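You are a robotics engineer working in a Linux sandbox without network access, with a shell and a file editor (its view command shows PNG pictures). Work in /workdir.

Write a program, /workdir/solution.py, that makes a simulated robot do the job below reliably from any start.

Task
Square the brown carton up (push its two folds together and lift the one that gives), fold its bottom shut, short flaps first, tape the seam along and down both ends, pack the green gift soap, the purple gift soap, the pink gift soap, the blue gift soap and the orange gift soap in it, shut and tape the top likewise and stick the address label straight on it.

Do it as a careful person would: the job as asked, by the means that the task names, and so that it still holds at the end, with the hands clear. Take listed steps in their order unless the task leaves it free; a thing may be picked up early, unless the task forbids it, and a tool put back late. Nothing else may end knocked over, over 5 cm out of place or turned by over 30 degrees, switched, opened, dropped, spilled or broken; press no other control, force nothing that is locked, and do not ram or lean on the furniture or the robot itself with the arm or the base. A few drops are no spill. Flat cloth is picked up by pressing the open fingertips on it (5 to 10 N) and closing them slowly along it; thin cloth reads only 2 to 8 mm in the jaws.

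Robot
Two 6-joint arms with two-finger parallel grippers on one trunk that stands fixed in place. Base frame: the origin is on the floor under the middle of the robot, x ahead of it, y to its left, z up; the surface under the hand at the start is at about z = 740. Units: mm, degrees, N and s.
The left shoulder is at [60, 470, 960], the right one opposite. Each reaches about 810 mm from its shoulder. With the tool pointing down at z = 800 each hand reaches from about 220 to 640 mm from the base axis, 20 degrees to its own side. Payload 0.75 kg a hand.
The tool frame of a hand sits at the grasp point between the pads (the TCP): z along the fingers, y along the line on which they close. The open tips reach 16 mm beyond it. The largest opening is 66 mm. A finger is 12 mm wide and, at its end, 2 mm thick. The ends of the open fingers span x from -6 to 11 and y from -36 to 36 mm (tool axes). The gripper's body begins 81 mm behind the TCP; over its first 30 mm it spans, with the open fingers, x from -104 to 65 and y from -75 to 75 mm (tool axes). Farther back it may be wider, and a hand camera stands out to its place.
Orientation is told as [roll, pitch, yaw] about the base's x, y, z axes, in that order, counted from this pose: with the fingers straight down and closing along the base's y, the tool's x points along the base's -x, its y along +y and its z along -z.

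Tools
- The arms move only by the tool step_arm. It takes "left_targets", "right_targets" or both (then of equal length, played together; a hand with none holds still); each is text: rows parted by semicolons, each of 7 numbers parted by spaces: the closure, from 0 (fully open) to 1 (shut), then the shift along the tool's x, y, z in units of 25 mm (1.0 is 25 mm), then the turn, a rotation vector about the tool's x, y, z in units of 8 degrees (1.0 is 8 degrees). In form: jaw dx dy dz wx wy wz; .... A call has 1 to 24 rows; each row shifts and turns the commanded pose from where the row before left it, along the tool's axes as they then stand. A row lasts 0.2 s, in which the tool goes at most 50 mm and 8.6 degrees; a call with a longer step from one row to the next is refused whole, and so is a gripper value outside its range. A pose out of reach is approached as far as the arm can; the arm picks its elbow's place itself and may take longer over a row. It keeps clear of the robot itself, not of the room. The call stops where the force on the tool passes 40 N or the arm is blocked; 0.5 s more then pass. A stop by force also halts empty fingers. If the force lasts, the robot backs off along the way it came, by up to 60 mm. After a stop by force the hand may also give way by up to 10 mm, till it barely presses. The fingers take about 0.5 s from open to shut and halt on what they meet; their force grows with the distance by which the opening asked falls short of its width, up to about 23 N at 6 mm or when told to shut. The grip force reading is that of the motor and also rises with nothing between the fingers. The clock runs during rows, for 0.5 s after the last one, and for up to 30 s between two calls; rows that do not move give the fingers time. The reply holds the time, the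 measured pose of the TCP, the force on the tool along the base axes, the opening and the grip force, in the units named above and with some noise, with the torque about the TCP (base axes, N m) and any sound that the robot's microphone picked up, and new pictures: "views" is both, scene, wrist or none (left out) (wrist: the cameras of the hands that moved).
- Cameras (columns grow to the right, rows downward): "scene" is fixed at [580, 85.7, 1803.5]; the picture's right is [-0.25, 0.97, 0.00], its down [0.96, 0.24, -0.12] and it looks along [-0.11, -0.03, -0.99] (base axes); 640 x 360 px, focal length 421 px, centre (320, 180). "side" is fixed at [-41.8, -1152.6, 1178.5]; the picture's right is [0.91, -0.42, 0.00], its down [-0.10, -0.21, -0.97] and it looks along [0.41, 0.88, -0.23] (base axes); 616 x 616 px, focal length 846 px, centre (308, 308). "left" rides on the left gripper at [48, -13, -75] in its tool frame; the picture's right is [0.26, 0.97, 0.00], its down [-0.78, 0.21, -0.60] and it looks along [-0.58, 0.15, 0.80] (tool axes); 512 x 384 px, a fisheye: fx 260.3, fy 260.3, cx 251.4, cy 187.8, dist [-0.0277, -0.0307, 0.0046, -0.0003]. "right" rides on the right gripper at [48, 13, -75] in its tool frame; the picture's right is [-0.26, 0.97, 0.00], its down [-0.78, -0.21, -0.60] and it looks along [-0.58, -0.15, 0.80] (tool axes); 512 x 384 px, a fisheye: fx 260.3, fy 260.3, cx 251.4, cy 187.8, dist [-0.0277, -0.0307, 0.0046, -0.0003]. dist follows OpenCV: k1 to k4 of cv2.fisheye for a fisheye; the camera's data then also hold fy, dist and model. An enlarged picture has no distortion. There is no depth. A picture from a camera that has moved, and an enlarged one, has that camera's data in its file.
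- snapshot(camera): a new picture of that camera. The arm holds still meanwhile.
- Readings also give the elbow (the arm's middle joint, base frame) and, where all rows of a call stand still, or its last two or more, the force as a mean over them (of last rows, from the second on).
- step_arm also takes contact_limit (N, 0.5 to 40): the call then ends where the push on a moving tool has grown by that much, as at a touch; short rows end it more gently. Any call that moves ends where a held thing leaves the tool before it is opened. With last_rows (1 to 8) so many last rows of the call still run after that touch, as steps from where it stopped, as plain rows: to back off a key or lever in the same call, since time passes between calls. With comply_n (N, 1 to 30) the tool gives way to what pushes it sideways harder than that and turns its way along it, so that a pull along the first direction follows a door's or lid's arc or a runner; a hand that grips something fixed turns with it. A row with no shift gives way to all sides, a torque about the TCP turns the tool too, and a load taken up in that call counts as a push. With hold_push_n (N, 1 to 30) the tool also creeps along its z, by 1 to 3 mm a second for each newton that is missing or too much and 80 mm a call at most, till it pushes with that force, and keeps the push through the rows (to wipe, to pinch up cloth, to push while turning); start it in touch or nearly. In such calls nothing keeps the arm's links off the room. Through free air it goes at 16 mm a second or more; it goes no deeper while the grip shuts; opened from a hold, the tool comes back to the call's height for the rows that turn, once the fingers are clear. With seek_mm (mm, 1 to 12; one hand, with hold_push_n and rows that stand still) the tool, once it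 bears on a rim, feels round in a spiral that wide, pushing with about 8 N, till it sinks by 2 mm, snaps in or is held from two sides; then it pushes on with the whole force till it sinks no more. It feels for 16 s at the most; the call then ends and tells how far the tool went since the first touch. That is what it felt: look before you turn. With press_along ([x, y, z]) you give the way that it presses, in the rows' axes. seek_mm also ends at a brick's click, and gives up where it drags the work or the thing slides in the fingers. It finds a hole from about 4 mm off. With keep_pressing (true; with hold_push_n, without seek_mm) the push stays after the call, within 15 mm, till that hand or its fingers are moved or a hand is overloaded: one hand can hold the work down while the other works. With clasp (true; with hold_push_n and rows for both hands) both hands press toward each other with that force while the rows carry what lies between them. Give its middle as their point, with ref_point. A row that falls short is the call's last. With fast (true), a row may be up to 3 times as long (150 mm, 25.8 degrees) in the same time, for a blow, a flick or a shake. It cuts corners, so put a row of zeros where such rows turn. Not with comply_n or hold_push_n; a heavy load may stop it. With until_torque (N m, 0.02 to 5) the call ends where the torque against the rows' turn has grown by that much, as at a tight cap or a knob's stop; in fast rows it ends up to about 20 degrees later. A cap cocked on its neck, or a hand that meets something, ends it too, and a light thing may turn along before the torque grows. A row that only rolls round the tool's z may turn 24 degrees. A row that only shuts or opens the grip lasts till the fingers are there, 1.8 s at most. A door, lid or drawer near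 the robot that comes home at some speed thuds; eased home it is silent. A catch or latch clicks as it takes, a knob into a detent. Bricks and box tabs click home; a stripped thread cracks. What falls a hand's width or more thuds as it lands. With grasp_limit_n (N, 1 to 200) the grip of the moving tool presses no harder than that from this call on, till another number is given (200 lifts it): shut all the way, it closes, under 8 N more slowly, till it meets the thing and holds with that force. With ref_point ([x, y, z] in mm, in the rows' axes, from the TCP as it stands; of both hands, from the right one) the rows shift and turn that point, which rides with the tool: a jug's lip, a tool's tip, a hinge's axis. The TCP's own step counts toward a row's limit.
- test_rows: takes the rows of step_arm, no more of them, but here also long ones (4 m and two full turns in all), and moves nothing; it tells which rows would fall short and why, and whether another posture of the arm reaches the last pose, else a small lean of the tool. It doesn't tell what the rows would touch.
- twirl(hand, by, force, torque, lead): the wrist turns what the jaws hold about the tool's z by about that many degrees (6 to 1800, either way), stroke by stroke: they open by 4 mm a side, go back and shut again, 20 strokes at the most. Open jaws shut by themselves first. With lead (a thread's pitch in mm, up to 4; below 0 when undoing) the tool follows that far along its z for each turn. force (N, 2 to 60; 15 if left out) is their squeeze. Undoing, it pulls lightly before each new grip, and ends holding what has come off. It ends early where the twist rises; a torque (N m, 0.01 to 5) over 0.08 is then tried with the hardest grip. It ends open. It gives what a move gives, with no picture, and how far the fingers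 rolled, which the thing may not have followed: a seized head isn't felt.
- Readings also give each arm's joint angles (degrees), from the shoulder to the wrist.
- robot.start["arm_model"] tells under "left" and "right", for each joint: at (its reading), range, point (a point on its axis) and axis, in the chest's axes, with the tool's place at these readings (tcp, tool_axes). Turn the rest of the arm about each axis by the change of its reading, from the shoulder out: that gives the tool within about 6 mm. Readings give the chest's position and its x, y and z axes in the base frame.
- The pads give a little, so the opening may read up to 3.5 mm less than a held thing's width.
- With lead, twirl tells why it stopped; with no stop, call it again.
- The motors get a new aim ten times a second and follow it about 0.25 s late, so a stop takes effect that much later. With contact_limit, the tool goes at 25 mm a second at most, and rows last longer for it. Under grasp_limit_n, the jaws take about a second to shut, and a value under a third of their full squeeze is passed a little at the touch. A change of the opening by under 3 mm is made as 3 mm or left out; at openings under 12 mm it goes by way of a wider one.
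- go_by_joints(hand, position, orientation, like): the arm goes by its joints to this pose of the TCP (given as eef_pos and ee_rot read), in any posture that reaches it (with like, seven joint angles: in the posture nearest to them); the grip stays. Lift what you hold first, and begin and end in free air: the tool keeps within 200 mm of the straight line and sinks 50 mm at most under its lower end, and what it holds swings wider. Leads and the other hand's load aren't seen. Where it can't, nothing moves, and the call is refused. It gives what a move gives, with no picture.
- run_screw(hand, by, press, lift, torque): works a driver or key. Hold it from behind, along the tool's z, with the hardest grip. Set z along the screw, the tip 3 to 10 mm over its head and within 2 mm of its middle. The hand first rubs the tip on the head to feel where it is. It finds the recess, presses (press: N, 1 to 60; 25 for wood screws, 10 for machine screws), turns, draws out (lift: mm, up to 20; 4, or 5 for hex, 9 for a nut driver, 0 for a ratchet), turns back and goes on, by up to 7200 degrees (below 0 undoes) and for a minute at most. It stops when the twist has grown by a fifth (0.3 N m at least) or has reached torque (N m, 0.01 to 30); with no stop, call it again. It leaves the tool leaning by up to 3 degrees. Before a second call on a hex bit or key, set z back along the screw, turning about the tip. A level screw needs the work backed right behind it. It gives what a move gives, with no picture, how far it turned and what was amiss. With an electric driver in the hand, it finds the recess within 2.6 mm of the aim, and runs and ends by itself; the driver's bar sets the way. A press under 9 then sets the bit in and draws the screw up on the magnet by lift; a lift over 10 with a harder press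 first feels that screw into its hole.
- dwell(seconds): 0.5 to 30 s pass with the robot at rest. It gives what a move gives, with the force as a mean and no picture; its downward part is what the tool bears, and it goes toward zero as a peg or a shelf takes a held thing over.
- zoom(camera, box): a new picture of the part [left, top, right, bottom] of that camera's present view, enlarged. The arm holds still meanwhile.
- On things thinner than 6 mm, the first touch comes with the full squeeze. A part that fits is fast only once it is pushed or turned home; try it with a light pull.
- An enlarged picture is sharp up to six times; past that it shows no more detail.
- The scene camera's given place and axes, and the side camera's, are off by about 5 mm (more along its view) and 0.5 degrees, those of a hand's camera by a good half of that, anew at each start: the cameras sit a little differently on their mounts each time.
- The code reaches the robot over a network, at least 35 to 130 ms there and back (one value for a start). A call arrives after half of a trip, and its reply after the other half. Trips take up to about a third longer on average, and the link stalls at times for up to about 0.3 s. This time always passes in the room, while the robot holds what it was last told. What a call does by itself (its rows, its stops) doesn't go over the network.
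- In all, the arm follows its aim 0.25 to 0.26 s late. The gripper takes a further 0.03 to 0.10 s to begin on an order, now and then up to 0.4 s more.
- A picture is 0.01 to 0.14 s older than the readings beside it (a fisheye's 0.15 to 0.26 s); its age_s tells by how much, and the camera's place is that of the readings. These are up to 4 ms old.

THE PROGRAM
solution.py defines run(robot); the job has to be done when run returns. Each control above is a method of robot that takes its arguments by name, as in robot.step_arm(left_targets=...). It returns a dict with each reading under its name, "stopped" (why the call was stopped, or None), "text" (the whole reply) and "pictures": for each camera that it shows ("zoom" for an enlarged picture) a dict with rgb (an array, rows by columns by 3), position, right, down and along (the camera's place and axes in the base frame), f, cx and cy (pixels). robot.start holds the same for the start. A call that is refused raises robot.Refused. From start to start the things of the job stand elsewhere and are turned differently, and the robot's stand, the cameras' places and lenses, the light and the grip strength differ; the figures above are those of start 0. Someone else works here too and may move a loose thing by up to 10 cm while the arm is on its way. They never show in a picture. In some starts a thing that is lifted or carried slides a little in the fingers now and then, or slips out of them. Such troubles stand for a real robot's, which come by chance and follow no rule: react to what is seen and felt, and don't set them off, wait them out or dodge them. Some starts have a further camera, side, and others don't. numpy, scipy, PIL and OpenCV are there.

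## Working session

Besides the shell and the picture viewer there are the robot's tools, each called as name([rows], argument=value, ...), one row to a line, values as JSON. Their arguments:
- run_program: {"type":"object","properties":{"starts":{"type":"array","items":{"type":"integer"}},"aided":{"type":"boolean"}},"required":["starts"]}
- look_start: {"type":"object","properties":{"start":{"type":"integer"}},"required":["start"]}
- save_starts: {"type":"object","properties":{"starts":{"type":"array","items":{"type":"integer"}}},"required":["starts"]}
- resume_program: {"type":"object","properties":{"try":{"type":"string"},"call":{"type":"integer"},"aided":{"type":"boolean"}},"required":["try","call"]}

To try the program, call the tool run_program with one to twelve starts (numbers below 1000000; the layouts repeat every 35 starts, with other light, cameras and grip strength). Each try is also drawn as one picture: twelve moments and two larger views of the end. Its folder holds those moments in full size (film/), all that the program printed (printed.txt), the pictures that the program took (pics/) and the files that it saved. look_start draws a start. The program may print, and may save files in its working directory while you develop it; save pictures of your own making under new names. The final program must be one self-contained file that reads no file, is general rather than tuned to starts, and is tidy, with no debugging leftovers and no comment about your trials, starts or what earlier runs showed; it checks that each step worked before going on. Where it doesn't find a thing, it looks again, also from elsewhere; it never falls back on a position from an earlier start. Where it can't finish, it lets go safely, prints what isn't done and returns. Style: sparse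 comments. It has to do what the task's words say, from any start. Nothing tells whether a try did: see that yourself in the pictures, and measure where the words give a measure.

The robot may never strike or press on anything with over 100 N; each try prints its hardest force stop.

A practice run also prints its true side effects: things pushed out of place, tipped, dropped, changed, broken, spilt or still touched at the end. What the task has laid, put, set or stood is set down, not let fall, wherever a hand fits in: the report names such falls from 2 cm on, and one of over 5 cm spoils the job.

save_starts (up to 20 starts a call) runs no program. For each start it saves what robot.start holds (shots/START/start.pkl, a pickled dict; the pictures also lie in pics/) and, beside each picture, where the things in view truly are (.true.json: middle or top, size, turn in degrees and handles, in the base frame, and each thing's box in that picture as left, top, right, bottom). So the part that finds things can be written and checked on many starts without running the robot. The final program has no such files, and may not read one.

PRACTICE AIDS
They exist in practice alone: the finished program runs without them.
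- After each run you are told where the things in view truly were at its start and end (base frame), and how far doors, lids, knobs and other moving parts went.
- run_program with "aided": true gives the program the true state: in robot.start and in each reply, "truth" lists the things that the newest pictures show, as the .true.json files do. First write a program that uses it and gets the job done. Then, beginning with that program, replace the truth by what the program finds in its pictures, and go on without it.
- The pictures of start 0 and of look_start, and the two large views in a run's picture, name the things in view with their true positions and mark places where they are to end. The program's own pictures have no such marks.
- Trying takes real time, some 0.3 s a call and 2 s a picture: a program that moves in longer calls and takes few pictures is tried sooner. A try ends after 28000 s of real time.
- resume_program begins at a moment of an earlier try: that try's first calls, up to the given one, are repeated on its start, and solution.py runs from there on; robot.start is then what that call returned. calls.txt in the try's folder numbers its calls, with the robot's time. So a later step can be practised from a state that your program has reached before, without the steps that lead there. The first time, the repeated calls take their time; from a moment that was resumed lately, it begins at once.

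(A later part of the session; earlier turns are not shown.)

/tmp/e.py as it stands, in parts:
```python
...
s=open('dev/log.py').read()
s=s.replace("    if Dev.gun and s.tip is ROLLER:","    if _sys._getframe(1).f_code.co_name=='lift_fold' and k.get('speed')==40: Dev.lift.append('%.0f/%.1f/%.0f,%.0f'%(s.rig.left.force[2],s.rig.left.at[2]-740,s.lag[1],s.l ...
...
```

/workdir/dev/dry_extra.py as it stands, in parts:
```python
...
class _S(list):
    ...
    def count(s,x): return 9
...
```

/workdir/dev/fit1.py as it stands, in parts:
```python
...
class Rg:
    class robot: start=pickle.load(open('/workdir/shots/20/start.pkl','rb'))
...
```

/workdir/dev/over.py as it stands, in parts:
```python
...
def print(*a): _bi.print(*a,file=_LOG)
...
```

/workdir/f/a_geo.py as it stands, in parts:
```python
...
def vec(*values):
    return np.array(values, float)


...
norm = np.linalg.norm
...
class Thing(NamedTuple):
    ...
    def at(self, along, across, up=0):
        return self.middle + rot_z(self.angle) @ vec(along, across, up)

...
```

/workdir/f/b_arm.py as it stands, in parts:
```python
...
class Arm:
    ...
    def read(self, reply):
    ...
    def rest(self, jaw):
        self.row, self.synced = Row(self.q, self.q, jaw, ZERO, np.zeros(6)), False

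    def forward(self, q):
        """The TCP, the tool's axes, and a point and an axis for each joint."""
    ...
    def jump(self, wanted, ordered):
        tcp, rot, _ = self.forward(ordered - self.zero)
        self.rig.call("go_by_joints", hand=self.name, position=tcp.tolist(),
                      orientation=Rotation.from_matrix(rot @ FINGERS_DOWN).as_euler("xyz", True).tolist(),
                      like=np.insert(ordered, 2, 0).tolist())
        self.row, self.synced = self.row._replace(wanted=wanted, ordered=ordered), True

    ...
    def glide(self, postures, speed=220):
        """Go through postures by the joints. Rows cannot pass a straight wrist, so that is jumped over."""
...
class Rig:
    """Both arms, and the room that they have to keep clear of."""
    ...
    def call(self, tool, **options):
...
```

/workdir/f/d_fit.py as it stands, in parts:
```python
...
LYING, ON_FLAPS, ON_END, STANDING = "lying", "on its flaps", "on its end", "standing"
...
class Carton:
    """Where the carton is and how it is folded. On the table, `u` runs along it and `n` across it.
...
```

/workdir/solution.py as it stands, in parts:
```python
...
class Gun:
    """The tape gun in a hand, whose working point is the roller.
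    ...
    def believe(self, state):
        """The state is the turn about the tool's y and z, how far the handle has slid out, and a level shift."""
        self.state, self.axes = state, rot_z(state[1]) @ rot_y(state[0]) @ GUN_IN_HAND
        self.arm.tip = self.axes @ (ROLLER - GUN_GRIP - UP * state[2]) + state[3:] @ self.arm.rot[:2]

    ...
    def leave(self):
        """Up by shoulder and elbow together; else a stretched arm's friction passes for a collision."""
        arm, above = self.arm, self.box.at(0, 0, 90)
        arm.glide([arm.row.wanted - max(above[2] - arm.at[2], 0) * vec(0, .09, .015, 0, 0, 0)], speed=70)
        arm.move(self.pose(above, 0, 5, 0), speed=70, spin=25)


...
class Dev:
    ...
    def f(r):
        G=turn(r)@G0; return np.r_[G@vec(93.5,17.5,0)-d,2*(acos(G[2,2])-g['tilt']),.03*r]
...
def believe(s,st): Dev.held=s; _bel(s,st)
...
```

```bash
cd /workdir/dev && cat > t_first.py <<'E'
import re,sys,glob,numpy as np
rows=[]
face=sys.argv[1]
for D in sorted(sum((glob.glob(f'/workdir/runs/{r}_start*') for r in sys.argv[2:]),[])):
    out=None
    try: L=open(D+'/log.txt').readlines()
    except: continue
    for l in L:
        m=re.search(r' look (......) \[(.*?)\]',l)
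        if m: st='B' if 'on its' in l else 'T'; s=[float(v) for v in m[2].split()]; d=np.hypot(s[0]-60,s[1]+470)
        m=re.match(r'#\d+ gap \S+ N (\S+)',l)
        if m: N=float(m[1])
        if (face=='-1' and 'end take_gun' in l) or (face=='1' and 'stroke (0, 30' in l): out=''; continue
        if out is None: continue
        if 'heard' in l: out+=' '+''.join(w[0] for w in l.split('heard:')[1].replace(',',' ').split())
        m=re.search(r'true \[([^\]]*)\]',l)
        if m and ' F0' not in l:
            B=[int(float(v)) for v in m[1].split()]; t=l.split('tls')[1].split()
            out+=' [%d,%d %s]'%(B[2],B[1],','.join(t))
        if 'stroke' in l or 'TROUBLE' in l:
            rows.append((d,D.split('/')[-1].replace('_start',' '),st,N,out+(' !' if 'TROU' in l or 'False' in l else ''))); out=None
for r in sorted(rows):
    if r[0]>545 or r[4].count('[')>2 or '!' in r[4]: print('%.0f %s %s N%.0f%s'%r)
print(len(rows))
E
python3 t_first.py -1 128 130 132 133 134 136 | cut -c1-220
```

```text
474 133 169 B N20 [-45,0 -50,1,-4] r s [-40,1 -51,-2,-6] r r [11,1 -53,-2,-5]
484 128 53 B N21 [-51,-4 -50,0,-3] r [-45,2 -52,-1,-6] r [-47,1 -51,-1,-6] r [-13,-3 -48,1,-3] !
485 128 53 B N21 [-50,-2 -50,-2,-1] r [-47,-3 -51,-2,-1] r [-51,-1 -51,-2,-2] [-12,1 -49,0,-1] !
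485 128 53 B N20 [-50,1 -50,2,0] r [-47,-2 -49,-1,-0] r r [-9,0 -48,2,1]
505 136 135 B N21 [-52,-3 -50,1,-0] r s [-58,6 -48,-1,-4] r s [-56,5 -49,1,-3] r r [-11,4 -49,2,-1]
507 134 107 T N10 !
516 133 126 B N11 !
545 130 58 T N22
545 128 52 B N27
545 130 43 T N28
545 130 43 T N29
545 130 43 T N29
545 130 43 T N29
546 130 46 T N9 r [-47,2 -49,9,-0] sr r s !
546 130 46 T N23
546 133 109 T N28
547 133 116 B N26
547 130 46 T N23
547 133 116 T N26 r r
548 133 122 T N22 r sr sr [-45,-3 -48,13,-1] sr r [-3,-5 -46,11,-0]
549 130 52 B N27
551 130 52 B N9 [-47,-1 -50,1,-3] r r s !
551 130 57 B N32
551 130 52 B N9 [-47,0 -50,2,-3] r r s !
553 130 52 B N27 r
554 132 87 T N32 r
554 133 122 B N23 r [-45,0 -50,0,-3] r r [14,3 -54,-2,-2]
556 128 52 B N27 [-41,-1 -51,1,0] r r [12,-1 -52,1,0]
557 128 49 B N33
560 128 49 T N33 r [-51,3 -45,18,-7] sr r [-11,-2 -44,18,-5]
560 133 119 B N33
561 128 49 B N32
561 128 46 T N23
564 130 57 T N33 r
564 128 49 B N32
566 128 52 B N27 [-41,2 -51,1,-0] r r [4,2 -51,1,-0]
569 132 77 T N32 r [-52,3 -47,16,-2]
569 133 112 B N22 [-49,-1 -47,12,-4] r r [-7,-5 -46,10,-3]
573 133 119 T N33
573 132 96 B N33
575 132 77 B N33
575 136 131 B N24
577 133 112 T N22 r [-58,-6 -45,16,-2] r sr sr [-49,0 -48,15,-3] sr
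590 132 96 T N32
600 133 124 T N32 r [-52,-1 -47,17,-5] rsr r [-16,-2 -43,18,-2]
605 132 138 T N31 r [-52,-2 -47,17,-3] sr r [-13,-2 -44,18,-1]
605 133 124 B N32
608 132 89 B N33
609 132 138 B N32
145
```

```bash
cd /workdir/dev && sed -i "s/    for l in L:/    for l in L:\n        if 'FORCE' in l: continue/" t_first.py && python3 t_first.py -1 130 132 133 134 136 | cut -c1-220
```

```text
474 133 169 B N20 [-45,0 -50,1,-4] r s [-40,1 -51,-2,-6] r r [11,1 -53,-2,-5]
481 133 169 T N21 r sr sr [-46,-1 -49,1,1] sr r s r [-44,-2 -50,-1,1] r r [11,3 -52,-3,-1]
481 133 169 T N21 r [-49,13 -48,4,-3] r [-51,-3 -49,4,0] r sr [-12,2 -47,3,-2]
495 133 104 T N24 r r [-55,-10 -48,4,2] r [-53,3 -49,5,1] r srr [-15,1 -47,2,1]
503 130 53 T N20 r r [-54,-10 -48,7,1] r r [-54,-1 -48,4,-1] s [13,22 -55,3,-4]
505 130 53 T N21 r [-54,-10 -48,5,1] r r [-53,-5 -49,2,2] sr sr [-46,3 -53,-1,-1] sr r [-1,8 -52,0,-1]
505 136 135 B N21 [-52,-3 -50,1,-0] r s [-58,6 -48,-1,-4] r s [-56,5 -49,1,-3] r r [-11,4 -49,2,-1]
507 134 107 T N10 !
509 132 100 T N33 r [-53,-12 -49,2,0] [-52,1 -50,-1,-1] sr r [-19,1 -48,1,-1]
512 130 55 T N10 r sr sr [-46,-3 -50,5,0] sr r s !
516 133 126 B N11 !
526 132 102 T N23 r [-52,-3 -47,12,-1] sr s r [-47,0 -49,8,-2] sr r [-15,-2 -46,8,0]
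528 134 130 T N32 r [-57,-10 -47,7,1] r [-54,-2 -48,5,-0] r sr sr [-53,-12 -49,3,3] [-52,2 -50,0,-0] sr r [-16,4 -48,2,1]
545 130 58 T N22 r [-46,-1 -48,12,0] sr r r [8,-9 -48,8,2]
545 130 43 T N9 r sr [-49,-1 -48,12,-0] sr r s !
545 130 43 T N10 r [-42,-2 -50,12,-2] r r s !
545 130 43 T N28 r sr [-45,1 -49,11,-1] r r r [10,-5 -51,9,-0]
545 130 43 T N29 r sr sr [-47,-2 -49,10,-2] sr r [9,-3 -50,9,-1]
546 130 46 T N9 r [-47,2 -49,9,-0] sr r s !
546 130 46 T N9 r [-46,3 -49,9,-0] sr r r s !
546 133 109 T N28 r [-51,-3 -47,14,1] sr r [-9,-5 -46,13,2]
547 133 116 B N26 [-51,-3 -49,4,-0] r r [-14,0 -47,5,-0]
547 130 46 T N23 r [-48,4 -49,8,-1] sr r r [8,-3 -50,5,-0]
547 133 116 T N26 r r [-53,1 -45,17,-1] rsr r [-13,-5 -44,16,3]
548 133 122 T N22 r sr sr [-45,-3 -48,13,-1] sr r [-3,-5 -46,11,-0]
549 130 52 B N8 [-46,0 -50,1,-3] r r s !
551 130 52 B N9 [-47,-1 -50,1,-3] r r s !
551 130 57 B N32 [-55,-4 -46,12,-2] r r [-7,-4 -46,11,-2]
551 130 52 B N9 [-47,0 -50,2,-3] r r s !
553 130 52 B N9 r [-46,2 -51,1,-3] r r s !
554 132 87 T N32 r [-48,-1 -46,15,-2] sr r [-5,3 -46,16,-1]
554 133 122 B N23 r [-45,0 -50,0,-3] r r [14,3 -54,-2,-2]
560 133 119 B N33 [-47,4 -48,10,-5] r r [0,5 -48,10,-5]
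564 130 57 T N33 r [-47,2 -47,17,-2] sr r [-2,3 -45,18,-1]
569 132 77 T N32 r [-52,3 -47,16,-2] sr s r [-56,1 -45,16,-0] rsr r [-16,-3 -44,15,2]
569 133 112 B N22 [-49,-1 -47,12,-4] r r [-7,-5 -46,10,-3]
573 133 119 T N33 r [-49,1 -48,12,-2] sr r [-4,5 -48,12,-3]
573 132 96 B N33 [-52,3 -48,9,-5] r r [-10,-3 -47,10,-2]
575 132 77 B N33 [-50,1 -47,11,-4] r r [-4,3 -47,12,-3]
575 136 131 B N24 [-53,-1 -48,10,-3] r r [-18,2 -45,11,-3]
577 133 112 T N22 r [-58,-6 -45,16,-2] r sr sr [-49,0 -48,15,-3] sr sr [-54,-2 -47,16,-2] rsr r [-7,2 -46,17,-2]
590 132 96 T N32 r [-48,-1 -47,16,-3] sr r [-6,0 -46,17,-2]
600 133 124 T N32 r [-52,-1 -47,17,-5] rsr r [-16,-2 -43,18,-2]
605 132 138 T N31 r [-52,-2 -47,17,-3] sr r [-13,-2 -44,18,-1]
605 133 124 B N32 [-54,-2 -46,14,-6] r r [-13,-6 -45,14,-3]
608 132 89 B N33 [-50,-2 -47,14,-6] r r [-7,-1 -46,15,-5]
609 132 138 B N32 [-53,-5 -46,14,-6] r r [-8,-4 -47,15,-6]
105
```

```bash
cd /workdir && cat f/a_geo.py f/b_arm.py > solution.py && cat >> solution.py <<'E'
np.set_printoptions(precision=1, suppress=True, linewidth=170)
def run(robot):
    rig=Rig(robot); a=rig.right; a.zero=vec(-.4,-.2,-.3,2,.7,1); a.read(robot.start); a.rest(1); a.load=.4; a.synced=True
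    def rep(t):
        P=a.forward(a.q)[2][0]; print(t,a.q,'w%.0f'%norm(P[3]-P[0]),'F',np.round(a.force),round(norm(a.force)),'tcp',a.at.round(),'gap',a.gap)
    rep('start'); rig.call('snapshot',camera='scene'); rig.call('snapshot',camera='right')
    q0=a.q.copy()
    def tr(name,f):
        try: f(); rep(name)
        except Trouble as e: rep(name+' STOP '+str(e)[:160])
    tr('leave',lambda:a.glide([a.row.wanted-110*vec(0,.09,.015,0,0,0)],speed=70))
    rig.call('snapshot',camera='scene')
    for name,d in (('same',vec(0,.09,.015,0,0,0)),('elbow',vec(0,.07,.05,0,0,0)),('bend',vec(0,.09,-.03,0,0,0))):
        tr('back',lambda:a.glide([q0],speed=30))
        for i in range(6): tr(name,lambda:a.glide([a.row.wanted-15*d],speed=40))
    tr('back',lambda:a.glide([q0],speed=30))
    tr('jump',lambda:a.jump(q0+vec(0,-25,15,0,0,0),q0+vec(0,-25,15,0,0,0)))
E
```

```text
(no output)
```

resume_program(try="135_start131", call=1260)

```text
start 131: the program ran to its end; ended at 1921 s after 28 calls; force stops 3, the hardest at 40 N; side effects: tape gun is still touched; picture: runs/137_start131/film.png
truly, at the start (base frame, mm): brown carton middle [401.0, 159.0, 742.0], turned -66.0 degrees; green gift soap middle [507.0, 360.0, 764.0], turned 73.0 degrees; brown carton inside top [364.0, 143.0, 818.0], turned -66.0 degrees; purple gift soap middle [545.0, 463.0, 764.0], turned 66.0 degrees; pink gift soap middle [427.0, 389.0, 764.0], turned 68.0 degrees; blue gift soap middle [465.0, 493.0, 764.0], turned 75.0 degrees; orange gift soap middle [366.0, 470.0, 764.0], turned 72.0 degrees; address label middle [365.0, -337.0, 824.0], turned -89.0 degrees; brown carton back bottom flap middle [385.0, -12.0, 751.0], turned to 0.0 degrees (shut 90.0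, open 0.0); brown carton back wall middle [461.0, 22.0, 751.0], turned to 178.0 degrees (shut 90.0, open 0.0); brown carton front bottom flap middle [324.0, 125.0, 742.0], turned to 0.0 degrees (shut 90.0, open 0.0); brown carton left bottom flap middle [313.0, 159.0, 748.0], turned to 0.0 degrees (shut 90.0, open 0.0); brown carton back top flap middle [538.0, 56.0, 751.0], turned to 0.0 degrees (shut 90.0, open 0.0); brown carton left wall middle [386.0, 191.0, 748.0], turned to 2.0 degrees (shut 90.0, open 0.0); red tape gun middle [451.0, -209.0, 778.0], turned 1.0 degrees; brown carton front top flap middle [477.0, 193.0, 742.0], turned to 0.0 degrees (shut 90.0, open 0.0)
truly, at the end (base frame, mm): brown carton middle [339.0, -65.0, 787.0], turned 145.0 degrees; green gift soap middle [422.0, -60.0, 762.0], turned 57.0 degrees; brown carton inside top [383.0, -3.0, 748.0], turned 145.0 degrees; purple gift soap middle [305.0, 20.0, 762.0], turned 57.0 degrees; pink gift soap middle [368.0, -20.0, 759.0], turned 56.0 degrees; blue gift soap middle [409.0, -53.0, 792.0], turned 54.0 degrees; orange gift soap middle [322.0, 20.0, 792.0], turned 47.0 degrees; address label middle [365.0, -337.0, 824.0], turned -89.0 degrees; red tape gun middle [588.0, -179.0, 843.0], turned 139.0 degrees; brown carton left wall middle [472.0, -65.0, 787.0], turned to 87.6 degrees (shut 90.0, open 0.0); brown carton left top flap middle [440.0, -45.0, 829.0], turned to 90.0 degrees (shut 90.0, open 0.0); tape board middle [443.0, -270.0, 744.0], turned -89.0 degrees; brown carton left bottom flap middle [440.0, -45.0, 745.0], turned to 89.7 degrees (shut 90.0, open 0.0); label feeder middle [390.0, -337.0, 786.0], turned -89.0 degrees; brown carton front top flap middle [361.0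, -34.0, 833.0], turned to 90.1 degrees (shut 90.0, open 0.0); carton leaflet middle [726.0, 96.0, 873.0], turned -88.0 degrees
truly, parts that move: brown carton back bottom flap turns from 90 (shut) to 0 (open) degrees: 0 at the start, -2.1 to 90.4 on the way, 90 at the end; brown carton back wall turns from 90 (shut) to 0 (open) degrees: 178 at the start, 45 to 178 on the way, 92.4 at the end; brown carton front bottom flap turns from 90 (shut) to 0 (open) degrees: 0 at the start, -5.2 to 90.3 on the way, 90 at the end; brown carton left bottom flap turns from 90 (shut) to 0 (open) degrees: 0 at the start, 0 to 150.1 on the way, 89.7 at the end; brown carton back top flap turns from 90 (shut) to 0 (open) degrees: 0 at the start, -57.5 to 90.3 on the way, 90.3 at the end; brown carton left wall turns from 90 (shut) to 0 (open) degrees: 2 at the start, 2 to 135 on the way, 87.6 at the end; brown carton front top flap turns from 90 (shut) to 0 (open) degrees: 0 at the start, -52.3 to 90.3 on the way, 90.1 at the end; brown carton left top flap turns from 90 (shut) to 0 (open) degrees: 0 at the start, 0 to 105.8 on the way, 90 at the end
 -165.  934.] gap 23.2
same [ 10.8  50.2  58.2  76.3  68.5 -50.6] w557 F [ 12.   2. -11.] 16 tcp [ 629. -165.  952.] gap 23.2
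same [ 10.8  49.3  57.6  76.3  68.5 -50.3] w558 F [  2.   0. -12.] 12 tcp [ 630. -165.  966.] gap 23.2
same [ 10.8  47.6  57.5  76.3  68.6 -50.4] w558 F [ 15.   3. -10.] 18 tcp [ 630. -165.  984.] gap 23.2
same [ 10.8  46.3  57.5  76.3  68.6 -50.5] w558 F [ 12.   2. -10.] 16 tcp [ 629. -165.  999.] gap 23.2
same [ 10.8  45.1  57.2  76.2  68.5 -50.2] w559 F [  3.   0. -11.] 12 tcp [ 629. -165. 1013.] gap 23.2
back [ 10.8  53.   58.6  76.3  68.6 -50.6] w556 F [ 2. -1. -0.] 2 tcp [ 626. -166.  920.] gap 23.1
elbow [ 10.8  52.2  57.4  76.   68.6 -50.3] w558 F [  2.  -0. -12.] 13 tcp [ 630. -165.  935.] gap 23.1
elbow [ 10.8  51.1  57.   76.   68.6 -50.2] w559 F [  3.  -0. -12.] 13 tcp [ 631. -165.  949.] gap 23.1
elbow [ 10.8  50.2  55.9  76.2  68.8 -50.4] w561 F [  1.   1. -11.] 11 tcp [ 633. -164.  967.] gap 23.1
elbow [ 10.8  49.2  55.3  76.3  68.8 -50.5] w562 F [  3.   0. -11.] 12 tcp [ 634. -163.  981.] gap 23.1
elbow [ 10.8  48.1  54.6  76.2  68.7 -50.4] w564 F [  3.   1. -11.] 12 tcp [ 636. -164.  997.] gap 23.1
elbow [ 10.8  47.1  53.4  76.1  68.7 -50.1] w566 F [12.  2. -9.] 16 tcp [ 637. -163. 1015.] gap 23.1
back [ 10.8  52.9  59.   76.4  68.6 -50.7] w555 F [-8. -2. -1.] 8 tcp [ 625. -166.  919.] gap 23.1
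bend STOP stopped in row 2 (right hand): the force on the tool passed its limit at 40 N (the readings are from after the stop); the commanded pose is now the measured one [ 10.7  52.7  59.6  76.   68.5 -51.7] w553 F [ 4.  1. -3.] 5 tcp [ 623. -167.  916.] gap 23.1
bend [ 10.8  51.8  59.9  75.7  68.7 -52.3] w553 F [ 23.   5. -11.] 26 tcp [ 622. -167.  923.] gap 23.1
bend [ 10.7  50.4  60.4  75.7  68.8 -52.1] w552 F [ 25.   5. -11.] 28 tcp [ 621. -167.  935.] gap 23.1
bend [ 10.8  49.   61.   75.8  68.7 -52.2] w550 F [ 23.   5. -10.] 25 tcp [ 620. -167.  946.] gap 23.1
bend [ 10.8  47.8  61.3  75.9  68.7 -52.2] w550 F [ 24.   5. -10.] 27 tcp [ 619. -167.  958.] gap 23.1
bend [ 10.8  46.3  62.   75.8  68.7 -52.2] w548 F [ 25.   5. -10.] 28 tcp [ 617. -167.  970.] gap 23.1
back [ 10.8  53.8  59.2  75.4  68.1 -51.5] w554 F [-21.  -3.  -1.] 21 tcp [ 624. -167.  905.] gap 23.1
jump STOP stopped (right hand): the force on the tool passed its limit at 40 N (the readings are from after the stop); the commanded pose is now the measured one [ 10.3  53.1  63.7  75.2  67.9 -53. ] w544 F [-10.  -2.  -3.] 11 tcp [ 613. -175.  885.] gap 22.2
```

```bash
cd /workdir; head -6 runs/137_start131/printed.txt | cut -c1-300; cat runs/137_start131/calls.txt | tail -30 | awk '{printf "%s:%s:%s ", $1,$2,substr($4,1,4)}'; echo; grep -h "STOP" runs/13[0-4]_start*/log.txt | wc -l; grep -A1 "STOP" runs/13[0-4]_start*/log.txt | grep FORCE | cut -c1-200
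```

```text
start [ 10.8  53.5  59.   75.5  68.3 -50.5] w555 F [ 2.  0. -0.] 2 tcp [ 624. -167.  910.] gap 23.4
leave [ 10.8  43.6  56.2  76.   68.4 -50. ] w561 F [  6.   0. -10.] 12 tcp [ 629. -165. 1034.] gap 23.2
back [ 10.8  52.7  59.4  76.3  68.3 -51. ] w554 F [3. 0. 0.] 3 tcp [ 625. -166.  918.] gap 23.2
same [ 10.8  51.7  58.6  76.3  68.3 -50.6] w556 F [  3.   1. -12.] 12 tcp [ 627. -165.  934.] gap 23.2
same [ 10.8  50.2  58.2  76.3  68.5 -50.6] w557 F [ 12.   2. -11.] 16 tcp [ 629. -165.  952.] gap 23.2
same [ 10.8  49.3  57.6  76.3  68.5 -50.3] w558 F [  2.   0. -12.] 12 tcp [ 630. -165.  966.] gap 23.2
1259:1882.4:step 1260:1883.2:go_b 1261:1883.3:snap 1262:1883.3:snap 1263:1885.9:step 1264:1886.0:snap 1265:1890.6:step 1266:1891.5:step 1267:1892.5:step 1268:1893.5:step 1269:1894.4:step 1270:1895.4:step 1271:1896.3:step 1272:1900.1:step 1273:1901.1:step 1274:1902.0:step 1275:1903.1:step 1276:1904.1:step 1277:1905.0:step 1278:1906.0:step 1279:1909.8:step 1280:1911.1:step 1281:1911.8:go_b 1282:1912.8:step 1283:1913.8:step 1284:1914.7:step 1285:1915.7:step 1286:1916.7:step 1287:1919.4:step 1288:1920.5:go_b 
19
runs/130_start55/log.txt-#690 FORCE r 3 [2. 0. 1.] [  26.   18.  126.  -15.   20. -134.] ['tape', 'take_gun']
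runs/130_start65/log.txt-#692 FORCE r 3 [ 2.  2. -2.] [  32.   15.  132.  -23.   17. -128.] ['tape', 'take_gun']
runs/130_start65/log.txt-#735 FORCE r 3 [ 2.  2. -1.] [  32.   16.  131.  -22.   17. -128.] ['tape', 'take_gun']
runs/130_start99/log.txt-#112 FORCE r 5 [-1.  0.  5.] [ 22.  26. 116.  50.  41. -27.] ['lift_fold', 'feel', 'feel']
runs/130_start99/log.txt-#176 FORCE r 5 [-1. -1.  5.] [ 22.  26. 116.  50.  40. -27.] ['lift_fold', 'feel', 'feel']
runs/131_start65/log.txt-#69 FORCE r 1 [ 0. -0. -0.] [  32.    8.  120.  -21.   40. -137.] ['_run_module_as_main', '_run_code', '<module>']
runs/131_start65/log.txt-#124 FORCE r 1 [ 0. -1. -1.] [  33.   14.  133.  -22.   17. -128.] ['_run_module_as_main', '_run_code', '<module>']
runs/132_start89/log.txt-#307 FORCE r 4 [-2. -3. -2.] [ 93.  46.  56. -72.  71.  40.] ['put_gun', 'leave', 'glide']
runs/133_start104/log.txt-#60 FORCE l 9 [-5.  7.  2.] [ 49.  35. 100.   2.  30.   2.] ['<module>', 'square', 'slide']
runs/133_start104/log.txt-#78 FORCE l 10 [-6.  8.  2.] [ 49.  34. 100.   2.  30.   2.] ['<module>', 'square', 'slide']
runs/133_start104/log.txt-#95 FORCE l 9 [-6.  6.  4.] [ 48.  34. 101.   2.  30.   2.] ['<module>', 'square', 'slide']
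runs/133_start104/log.txt-#519 FORCE l 4 [-4.  2. -1.] [  25.   26.   76.   10.   90. -146.] ['pack', 'put_soap']
runs/133_start109/log.txt-#667 FORCE r 2 [-1. -1.  1.] [  34.   19.  108.  -19.   43. -128.] ['tape', 'take_gun']
runs/133_start119/log.txt-#416 FORCE l 6 [ 5. -1.  2.] [  0.  19. 100.  -7.  47.  18.] ['pack', 'put_soap']
runs/133_start119/log.txt-#463 FORCE l 3 [-3.  0.  0.] [  3.   2. 125.  -6.  39.  14.] ['pack', 'put_soap']
runs/133_start119/log.txt-#722 FORCE r 2 [-1. -1. -0.] [  32.   23.  100.  -19.   45. -136.] ['tape', 'take_gun']
runs/133_start137/log.txt-#510 FORCE l 3 [-2.  1. -2.] [ 28.  -9. 141.  -9.  34.  32.] ['pack', 'put_soap']
runs/134_start117/log.txt-#529 FORCE l 5 [ 4. -2.  1.] [ 22.  36.  65.  14.  78. -83.] ['pack', 'put_soap']
runs/134_start118/log.txt-#487 FORCE l 2 [-2.  1. -1.] [ 16.  20.  95.  16.  63. -84.] ['pack', 'put_soap']
```

```bash
cd /workdir && cat f/a_geo.py f/b_arm.py > solution.py && cat >> solution.py <<'E'
np.set_printoptions(precision=1, suppress=True, linewidth=170)
def run(robot):
    rig=Rig(robot); a=rig.right; a.zero=vec(-.4,-.2,-.3,2,.7,1); a.read(robot.start); a.rest(1); a.load=.4
    q0=a.q.copy()-vec(0,1,0,0,0,0)
    def tr(f):
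        try: f(); return '%.0f'%norm(a.force)
        except Trouble as e: return 'STOP'+(re.search(r'row (\d+)',str(e)) or '  ')[1]
    def reset():
        tr(lambda:a.glide([q0],speed=40))
        a.jump(a.q,a.q); a.rest(1)
    up=vec(0,.09,.015,0,0,0)
    def A(): a.glide([a.row.wanted-110*up],speed=70)
    def B(): a.glide([a.row.wanted-110*up],speed=35)
    def C(): a.glide([a.row.wanted-vec(0,0,.6,0,0,0),a.row.wanted-vec(0,.3,1,0,0,0),a.row.wanted-110*up-vec(0,0,1,0,0,0)],speed=70)
    def D(): a.glide([a.row.wanted-110*vec(0,.08,.035,0,0,0)],speed=70)
    for f in (A,B,C,D):
        out=[]
        for i in range(4): reset(); out.append(tr(f))
        print(f.__name__,out)
    bend=vec(0,-3,6,0,0,0)
    for pre,name in ((-15*up,'after up'),(15*up,'after down')):
      for speed in (10,25,60,150):
        out=[]
        for i in range(3):
            tr(lambda:a.glide([q0-70*up-pre,q0-70*up],speed=30)); out.append(tr(lambda:a.glide([a.row.wanted+bend],speed=speed)))
        print(name,speed,out)
E
```

```text
(no output)
```

resume_program(try="135_start131", call=1260)

```text
start 131: the program ran to its end; ended at 2094 s after 115 calls; force stops 3, the hardest at 40 N; side effects: tape gun is still touched; picture: runs/138_start131/film.png
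truly, at the start (base frame, mm): brown carton middle [401.0, 159.0, 742.0], turned -66.0 degrees; green gift soap middle [507.0, 360.0, 764.0], turned 73.0 degrees; brown carton inside top [364.0, 143.0, 818.0], turned -66.0 degrees; purple gift soap middle [545.0, 463.0, 764.0], turned 66.0 degrees; pink gift soap middle [427.0, 389.0, 764.0], turned 68.0 degrees; blue gift soap middle [465.0, 493.0, 764.0], turned 75.0 degrees; orange gift soap middle [366.0, 470.0, 764.0], turned 72.0 degrees; address label middle [365.0, -337.0, 824.0], turned -89.0 degrees; brown carton back bottom flap middle [385.0, -12.0, 751.0], turned to 0.0 degrees (shut 90.0, open 0.0); brown carton back wall middle [461.0, 22.0, 751.0], turned to 178.0 degrees (shut 90.0, open 0.0); brown carton front bottom flap middle [324.0, 125.0, 742.0], turned to 0.0 degrees (shut 90.0, open 0.0); brown carton left bottom flap middle [313.0, 159.0, 748.0], turned to 0.0 degrees (shut 90.0, open 0.0); brown carton back top flap middle [538.0, 56.0, 751.0], turned to 0.0 degrees (shut 90.0, open 0.0); brown carton left wall middle [386.0, 191.0, 748.0], turned to 2.0 degrees (shut 90.0, open 0.0); red tape gun middle [451.0, -209.0, 778.0], turned 1.0 degrees; brown carton front top flap middle [477.0, 193.0, 742.0], turned to 0.0 degrees (shut 90.0, open 0.0)
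truly, at the end (base frame, mm): address label middle [365.0, -337.0, 824.0], turned -89.0 degrees; red tape gun middle [589.0, -175.0, 913.0], turned 138.0 degrees; brown carton left wall middle [486.0, -68.0, 787.0], turned to 87.6 degrees (shut 90.0, open 0.0); brown carton left top flap middle [453.0, -48.0, 829.0], turned to 90.0 degrees (shut 90.0, open 0.0); tape board middle [443.0, -270.0, 744.0], turned -89.0 degrees; brown carton front top flap middle [374.0, -41.0, 833.0], turned to 90.1 degrees (shut 90.0, open 0.0); label feeder middle [391.0, -337.0, 786.0], turned -89.0 degrees; brown carton back top flap middle [411.0, 27.0, 833.0], turned to 90.3 degrees (shut 90.0, open 0.0); carton leaflet middle [726.0, 96.0, 873.0], turned -88.0 degrees; brown carton back wall middle [432.0, 59.0, 787.0], turned to 92.4 degrees (shut 90.0, open 0.0); rag rug middle [912.0, -148.0, 769.0], its own corners [[941.0, -329.0, 573.0], [926.0, 36.0, 604.0], [924.0, 28.0, 566.0], [883.0, -320.0, 583.0]], 10% lying open; brown carton right top flap middle [331.0, 35.0, 829.0], turned to 90.0 degrees (shut 90.0, open 0.0); brown carton right wall middle [299.0, 55.0, 787.0], turned to 87.6 degrees (shut 90.0, open 0.0)
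truly, parts that move: brown carton back bottom flap turns from 90 (shut) to 0 (open) degrees: 0 at the start, 0 to 0 on the way, 0 at the end; brown carton back wall turns from 90 (shut) to 0 (open) degrees: 178 at the start, 92.4 to 178 on the way, 92.4 at the end; brown carton front bottom flap turns from 90 (shut) to 0 (open) degrees: 0 at the start, 0 to 0 on the way, 0 at the end; brown carton left bottom flap turns from 90 (shut) to 0 (open) degrees: 0 at the start, 0 to 0 on the way, 0 at the end; brown carton back top flap turns from 90 (shut) to 0 (open) degrees: 0 at the start, 0 to 90.3 on the way, 90.3 at the end; brown carton left wall turns from 90 (shut) to 0 (open) degrees: 2 at the start, 2 to 87.6 on the way, 87.6 at the end; brown carton front top flap turns from 90 (shut) to 0 (open) degrees: 0 at the start, 0 to 90.1 on the way, 90.1 at the end; brown carton left top flap turns from 90 (shut) to 0 (open) degrees: 90 at the start, 90 to 90 on the way, 90 at the end
A ['11', '12', '12', '12']
B ['17', '15', '11', '14']
C ['12', '11', '12', '13']
D ['12', '13', '11', '13']
after up 10 ['26', '26', '26']
after up 25 ['26', '27', '26']
after up 60 ['25', '25', '25']
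after up 150 ['26', '26', '26']
after down 10 ['26', '25', '26']
after down 25 ['26', '26', '25']
after down 60 ['25', '25', '26']
after down 150 ['STOP1', 'STOP1', 'STOP1']
```

```bash
cd /workdir && cat f/d_fit.py; cat f/[a-f]*.py > solution.py && cat >> solution.py <<'E'
np.set_printoptions(precision=1, suppress=True, linewidth=170)
def run(robot):
    rig=Rig(robot); a=rig.right; a.zero=vec(-.4,-.2,-.3,2,.7,1); a.read(robot.start); a.rest(1); a.load=.4
    box=Carton(STANDING,vec(393,-6,740),56); rig.carton=box
    g=Gun(a,None,box); g.believe(vec(2,-8,0,0,0)); q0=a.q.copy()
    _c=rig.call
    def call(tool,**k):
        try: return _c(tool,**k)
        except Trouble as e: print('  STOP',str(e)[:200]); raise
        finally: print(' ',tool[:4],k.get('right_targets','').count(';')+1,a.q,'F',np.round(a.force),'at',(a.at-box.top).round())
    rig.call=call
    for i in range(2):
        try: g.leave()
        except Trouble as e: print('T',str(e)[:60])
        try: a.glide([q0-vec(0,10,0,0,0,0),q0],speed=60)
        except Trouble: pass
        a.rest(1)
E

```

```text
# --------------------------------------------------------------------------- shapes seen in pictures

class Edges:
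    """How strongly, and which way, edges run in a picture; shapes made of quadrangles are fitted to it."""

    def __init__(self, picture, near):
        self.picture, self.scale = picture, picture.scale(near)
        tones = np.log(cv2.GaussianBlur(picture.rgb.astype(np.float32), (0, 0), max(.7 * self.scale, .7)) + 12)
        tones += 1.5 * (tones - tones.mean(axis=2, keepdims=True))
        down, right = np.gradient(tones, axis=(0, 1))
        strength = (right ** 2 + down ** 2).sum(axis=2)
        field = np.dstack([(down ** 2 - right ** 2).sum(axis=2), -2 * (right * down).sum(axis=2)])
        self.field = field / (strength + 8 * np.median(strength))[..., None]

    def visible(self, quads):
        """Sample places on the edges that nothing hides: the corners between which they lie, and where."""
        corners = quads.reshape(-1, 3)
        ends = np.roll(np.arange(len(corners)).reshape(-1, 4), -1, axis=1).ravel()
        counts = (norm(corners[ends] - corners, axis=1) / 8).astype(int) + 1
        first = np.repeat(np.arange(len(corners)), counts)
        part = np.concatenate([(np.arange(count) + .5) / count for count in counts])[:, None]
        points = corners[first] + (corners[ends[first]] - corners[first]) * part
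        rays = self.picture.place - points
        rays /= norm(rays, axis=1, keepdims=True)
        seen = ~np.tril(norm(points[:, None] - points, axis=2) < 3.5, -1).any(axis=1)
        for origin, one, _, other in quads:
            sides = np.broadcast_to(np.column_stack([one - origin, other - origin]), (len(points), 3, 2))
            hit = np.linalg.solve(np.dstack([sides, 1e-6 - rays]), (points - origin)[..., None])[..., 0]
            seen &= (np.abs(hit[:, :2] - .5).max(axis=1) > .495) | (hit[:, 2] < 2.5)
        return first[seen], ends[first][seen], part[seen]

    def scores(self, quads, samples, field):
        first, second, part = samples
        pixels = self.picture.pixel(quads.reshape(len(quads), -1, 3)).astype(np.float32)
        x, y = (pixels[:, second] - pixels[:, first]).transpose(2, 0, 1)
        found = cv2.remap(field, pixels[:, first] + np.dstack([x, y]) * part.astype(np.float32), None, cv2.INTER_LINEAR)
        return ((x * x - y * y) * found[..., 0] + 2 * x * y * found[..., 1]) / (x * x + y * y + 4)

    def fit(self, shape, guess, span, lever):
        """The state within `span` of `guess` in which `shape` fits best, and how well (up to 1).

        `lever` tells how many millimetres the edges move for each unit of the state.
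        """
        random = np.random.default_rng(0)
        count = int(np.clip(np.prod(np.maximum(span * lever / 2.5, 1)[:4]), 300, 40000))
        states, best = guess + span * random.uniform(-1, 1, (count, len(guess))), guess
        for blur in (5, 4, 3, 3, 2, 2, 1.5, 1.5, 1, 1, 1, 1):
            samples = self.visible(shape(best[None])[0])
            field = cv2.GaussianBlur(self.field, (0, 0), blur * self.scale)
            scores = np.concatenate([self.scores(shape(some), samples, field).mean(axis=1)
                                     for some in np.array_split(states, len(states) // 300)])
            order = np.argsort(-scores * (1 - .1 * (((states - guess) / (span + 1e-6)) ** 2).mean(axis=1)))
            elite, best = states[order[:10 + int(10 * blur)]], states[order[:4]].mean(axis=0)
            best = best if blur < 2 else elite[0]
            steps = random.normal(size=(500, len(guess))) * random.uniform(0, blur, (500, 1)) / lever
            states = np.vstack([elite, np.clip(np.resize(elite, steps.shape) + steps, guess - span, guess + span)])
        return best, scores[order[0]]


def placed(points, states):
    """Points of a shape in the base frame, for states that begin with x, y and a turn."""
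    x, y, angle = states[:, :3, None, None].transpose(1, 0, 2, 3)
    along, across, z = np.moveaxis(points, -1, 0)
    return np.stack([x + along * cos(angle) - across * sin(angle), y + along * sin(angle) + across * cos(angle),
                     z + 0 * x], axis=-1)


def prism(outline, bottom, top):
    return [[(*a, bottom), (*b, bottom), (*b, top), (*a, top)] for a, b in zip(outline, np.roll(outline, -1, axis=0))]


def block(length, width, bottom, top):
    """The shape of a block's top and sides; with no height, of a sheet."""
    ring = np.array([(-1, -1), (1, -1), (1, 1), (-1, 1)]) * vec(length, width) / 2
    quads = [[(*corner, top) for corner in ring]] + (prism(ring, bottom, top) if top > bottom else [])
    return lambda states: placed(np.array(quads), states)


def drooping_label(z):
    """The shape of the label when one corner is held at this height."""
    held = np.array([(-54, -37, z), (-17, -37, z + 8), (57, -37, z - 11)])
    free = held + (-2, 74, -18)
    quads = np.array([[held[i], held[i + 1], free[i + 1], free[i]] for i in (0, 1)])
    return lambda states: placed(quads, states)


LYING, ON_FLAPS, ON_END, STANDING = "lying", "on its flaps", "on its end", "standing"
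LONG, SHORT, DEEP, FLAP, TAPE = 111.5, 76.5, 48, 75, 48


class Carton:
    """Where the carton is and how it is folded. On the table, `u` runs along it and `n` across it.

    Its state is x, y, the bearing of n, the angle between its walls, and how far the upper flaps at
    +u, -u, +n and -n are folded in. A lying carton is placed by the middle of its lowest wall.
    """

    LEVER = vec(1, 1, 2, 1.8, 1, 1, 1, 1)

    def __init__(self, stance, place, angle, corner=90, flaps=(0, 0, 0, 0)):
        self.stance, self.angle, self.corner, self.flaps = stance, angle, corner, vec(*flaps)
        self.state = vec(place[0], place[1], angle, corner, *flaps)
        self.taped = all(self.flaps == 90)
        self.n, self.u = heading(angle), heading(angle + 90)
        self.height = {LYING: 0, ON_FLAPS: 2 * DEEP + FLAP - 2, ON_END: 2 * LONG, STANDING: 2 * DEEP - 1}[stance]
        self.top = level(place, TABLE + self.height)
        self.corners = self.panels(self.state[None]).reshape(-1, 3)
        self.middle = self.corners.reshape(4, 12, 3)[:, :4].mean(axis=(0, 1))

    def at(self, along, across, up):
        return self.top + self.u * along + self.n * across + UP * up

    def moved(self, place, angle):
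        return Carton(self.stance, place, angle, self.corner, self.flaps)

    def is_near(self, other):
        return norm(self.top - other.top) < 22 and abs(self.angle - other.angle) < 10

    def folded(self, *flaps):
        return Carton(self.stance, self.top, self.angle, self.corner, flaps)

    def panels(self, states):
        count, quads = len(states), []
        lower = np.full(count, 0 if self.stance in (LYING, ON_FLAPS) else 90)
        for upper, (out, depth, half, hinge) in zip(states[:, 4:].T, (
                (vec(1, 0, 0), LONG, SHORT, DEEP - 5), (vec(-1, 0, 0), LONG, SHORT, DEEP - 5),
                (vec(0, 1, 0), SHORT, LONG, DEEP - 1), (vec(0, -1, 0), SHORT, LONG, DEEP - 1))):
            side, foot = np.cross(UP, out), np.tile(out * (depth - 1), (count, 1))
            quads.append([foot + side * a * (half - 1) + UP * b * hinge for a, b in ((-1, -1), (1, -1), (1, 1), (-1, 1))])
            for way, angle in ((UP, upper[:, None]), (-UP, lower[:, None])):
                bare = FLAP - TAPE / 2 * (self.taped and half == LONG and way is UP)
                root, flap = foot + way * hinge, bare * (way * cos(angle) - out * sin(angle))
                quads.append([root + side * a * (half - 4) + b * flap for a, b in ((-1, 0), (1, 0), (1, 1), (-1, 1))])
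        u, n, h = np.array(quads).transpose(3, 2, 0, 1)
        corner = states[:, 3, None, None]
        if self.stance == LYING:
            n = n + SHORT - 1
            points = h, u - n * cos(corner), TABLE + 3 + n * sin(corner) + np.minimum(n, 4) * cos(corner)
        elif self.stance == ON_END:
            points = n, -h, TABLE + LONG + u
        else:
            points = n * sin(corner), u - n * cos(corner), self.top[2] - DEEP + 1 + h
        return placed(np.stack(points, axis=-1), states)

    def tumbled(self, place, rot, gap):
        """A function that takes a pose along as the carton is turned by `rot` and held `gap` above `place`."""
        middle = level(place, TABLE + gap - ((self.corners - self.middle) @ rot.T)[:, 2].min())
        return lambda pose: pose._replace(at=middle + rot @ (pose.at - self.middle), rot=rot @ pose.rot)

    def roof(self, points, clearance=35):
        """How high a hand must stay over these places."""
        local, corners = ((p - self.top) @ np.array([self.u, self.n]).T for p in (points, self.corners))
        outside = np.maximum(corners.min(axis=0) - local, local - corners.max(axis=0)).max(axis=1)
        return np.where(outside < clearance, self.corners[:, 2].max() + .63 * clearance, 0)

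    def fitted(self, edges, shift, swing, corner=0, flaps=0):
        span = np.r_[shift, shift, swing, corner, np.ones(4) * flaps * (not self.taped)]
        state, score = edges.fit(self.panels, self.state, span, self.LEVER)
        return Carton(self.stance, state, state[2], state[3], state[4:].round()), score
```

resume_program(try="135_start131", call=1260)

```text
start 131: the program ran to its end; ended at 1913 s after 10 calls; force stops 0; side effects: tape gun is still touched; picture: runs/139_start131/film.png
truly, at the start (base frame, mm): brown carton middle [401.0, 159.0, 742.0], turned -66.0 degrees; green gift soap middle [507.0, 360.0, 764.0], turned 73.0 degrees; brown carton inside top [364.0, 143.0, 818.0], turned -66.0 degrees; purple gift soap middle [545.0, 463.0, 764.0], turned 66.0 degrees; pink gift soap middle [427.0, 389.0, 764.0], turned 68.0 degrees; blue gift soap middle [465.0, 493.0, 764.0], turned 75.0 degrees; orange gift soap middle [366.0, 470.0, 764.0], turned 72.0 degrees; address label middle [365.0, -337.0, 824.0], turned -89.0 degrees; brown carton back bottom flap middle [385.0, -12.0, 751.0], turned to 0.0 degrees (shut 90.0, open 0.0); brown carton back wall middle [461.0, 22.0, 751.0], turned to 178.0 degrees (shut 90.0, open 0.0); brown carton front bottom flap middle [324.0, 125.0, 742.0], turned to 0.0 degrees (shut 90.0, open 0.0); brown carton left bottom flap middle [313.0, 159.0, 748.0], turned to 0.0 degrees (shut 90.0, open 0.0); brown carton back top flap middle [538.0, 56.0, 751.0], turned to 0.0 degrees (shut 90.0, open 0.0); brown carton left wall middle [386.0, 191.0, 748.0], turned to 2.0 degrees (shut 90.0, open 0.0); red tape gun middle [451.0, -209.0, 778.0], turned 1.0 degrees; brown carton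 front top flap middle [477.0, 193.0, 742.0], turned to 0.0 degrees (shut 90.0, open 0.0)
truly, at the end (base frame, mm): address label middle [365.0, -337.0, 824.0], turned -89.0 degrees; red tape gun middle [601.0, -178.0, 863.0], turned 137.0 degrees; brown carton left wall middle [486.0, -68.0, 787.0], turned to 87.6 degrees (shut 90.0, open 0.0); brown carton left top flap middle [453.0, -48.0, 829.0], turned to 90.0 degrees (shut 90.0, open 0.0); tape board middle [443.0, -270.0, 744.0], turned -89.0 degrees; label feeder middle [391.0, -337.0, 786.0], turned -89.0 degrees; brown carton front top flap middle [373.0, -40.0, 833.0], turned to 90.1 degrees (shut 90.0, open 0.0); carton leaflet middle [726.0, 96.0, 873.0], turned -88.0 degrees; rag rug middle [912.0, -148.0, 769.0], its own corners [[941.0, -329.0, 573.0], [926.0, 36.0, 604.0], [924.0, 28.0, 566.0], [883.0, -320.0, 583.0]], 10% lying open; brown carton back top flap middle [411.0, 27.0, 833.0], turned to 90.3 degrees (shut 90.0, open 0.0); brown carton back wall middle [432.0, 59.0, 787.0], turned to 92.4 degrees (shut 90.0, open 0.0); brown carton right top flap middle [331.0, 35.0, 829.0], turned to 90.0 degrees (shut 90.0, open 0.0); brown carton right wall middle [299.0, 55.0, 787.0], turned to 87.6 degrees (shut 90.0, open 0.0); pulley board middle [585.0, 90.0, 581.0], turned -90.0 degrees
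truly, parts that move: brown carton back bottom flap turns from 90 (shut) to 0 (open) degrees: 0 at the start, 0 to 0 on the way, 0 at the end; brown carton back wall turns from 90 (shut) to 0 (open) degrees: 178 at the start, 92.4 to 178 on the way, 92.4 at the end; brown carton front bottom flap turns from 90 (shut) to 0 (open) degrees: 0 at the start, 0 to 0 on the way, 0 at the end; brown carton left bottom flap turns from 90 (shut) to 0 (open) degrees: 0 at the start, 0 to 0 on the way, 0 at the end; brown carton back top flap turns from 90 (shut) to 0 (open) degrees: 0 at the start, 0 to 90.3 on the way, 90.3 at the end; brown carton left wall turns from 90 (shut) to 0 (open) degrees: 2 at the start, 2 to 87.6 on the way, 87.6 at the end; brown carton front top flap turns from 90 (shut) to 0 (open) degrees: 0 at the start, 0 to 90.1 on the way, 90.1 at the end; brown carton left top flap turns from 90 (shut) to 0 (open) degrees: 90 at the start, 90 to 90 on the way, 90 at the end
  go_b 1 [ 10.8  54.2  59.2  74.6  68.3 -50.9] F [ 3.  1. -0.] at [110. -65. -35.]
  step 10 [ 10.8  44.   57.1  75.4  68.4 -51. ] F [  3.   1. -11.] at [138. -57.  73.]
  step 11 [49.7 12.2 78.   6.4 42.3 -3.3] F [  1.   3. -11.] at [-5.  3. 85.]
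  step 24 [ 16.1  39.1  61.9  65.3  64.5 -44.5] F [-18.  -4.  -6.] at [ 97. -45.  50.]
  step 13 [ 10.2  53.4  58.9  75.8  68.4 -52.2] F [-3. -2.  1.] at [120. -66. -23.]
  go_b 1 [ 10.2  54.3  58.9  74.9  68.4 -52.7] F [ 3. -0.  1.] at [117. -70. -36.]
  step 10 [ 10.2  43.6  57.2  75.6  68.4 -52.8] F [  8.   2. -11.] at [145. -63.  74.]
  step 12 [50.  12.  78.8  5.7 41.5 -2.6] F [ -8. -10. -11.] at [-6.  4. 82.]
  step 24 [ 16.2  39.3  61.4  65.   64.6 -44.1] F [-19.  -6.  -5.] at [ 97. -45.  50.]
  step 13 [  9.7  53.6  58.7  76.   68.5 -52.6] F [-7. -3. -1.] at [124. -70. -23.]
```

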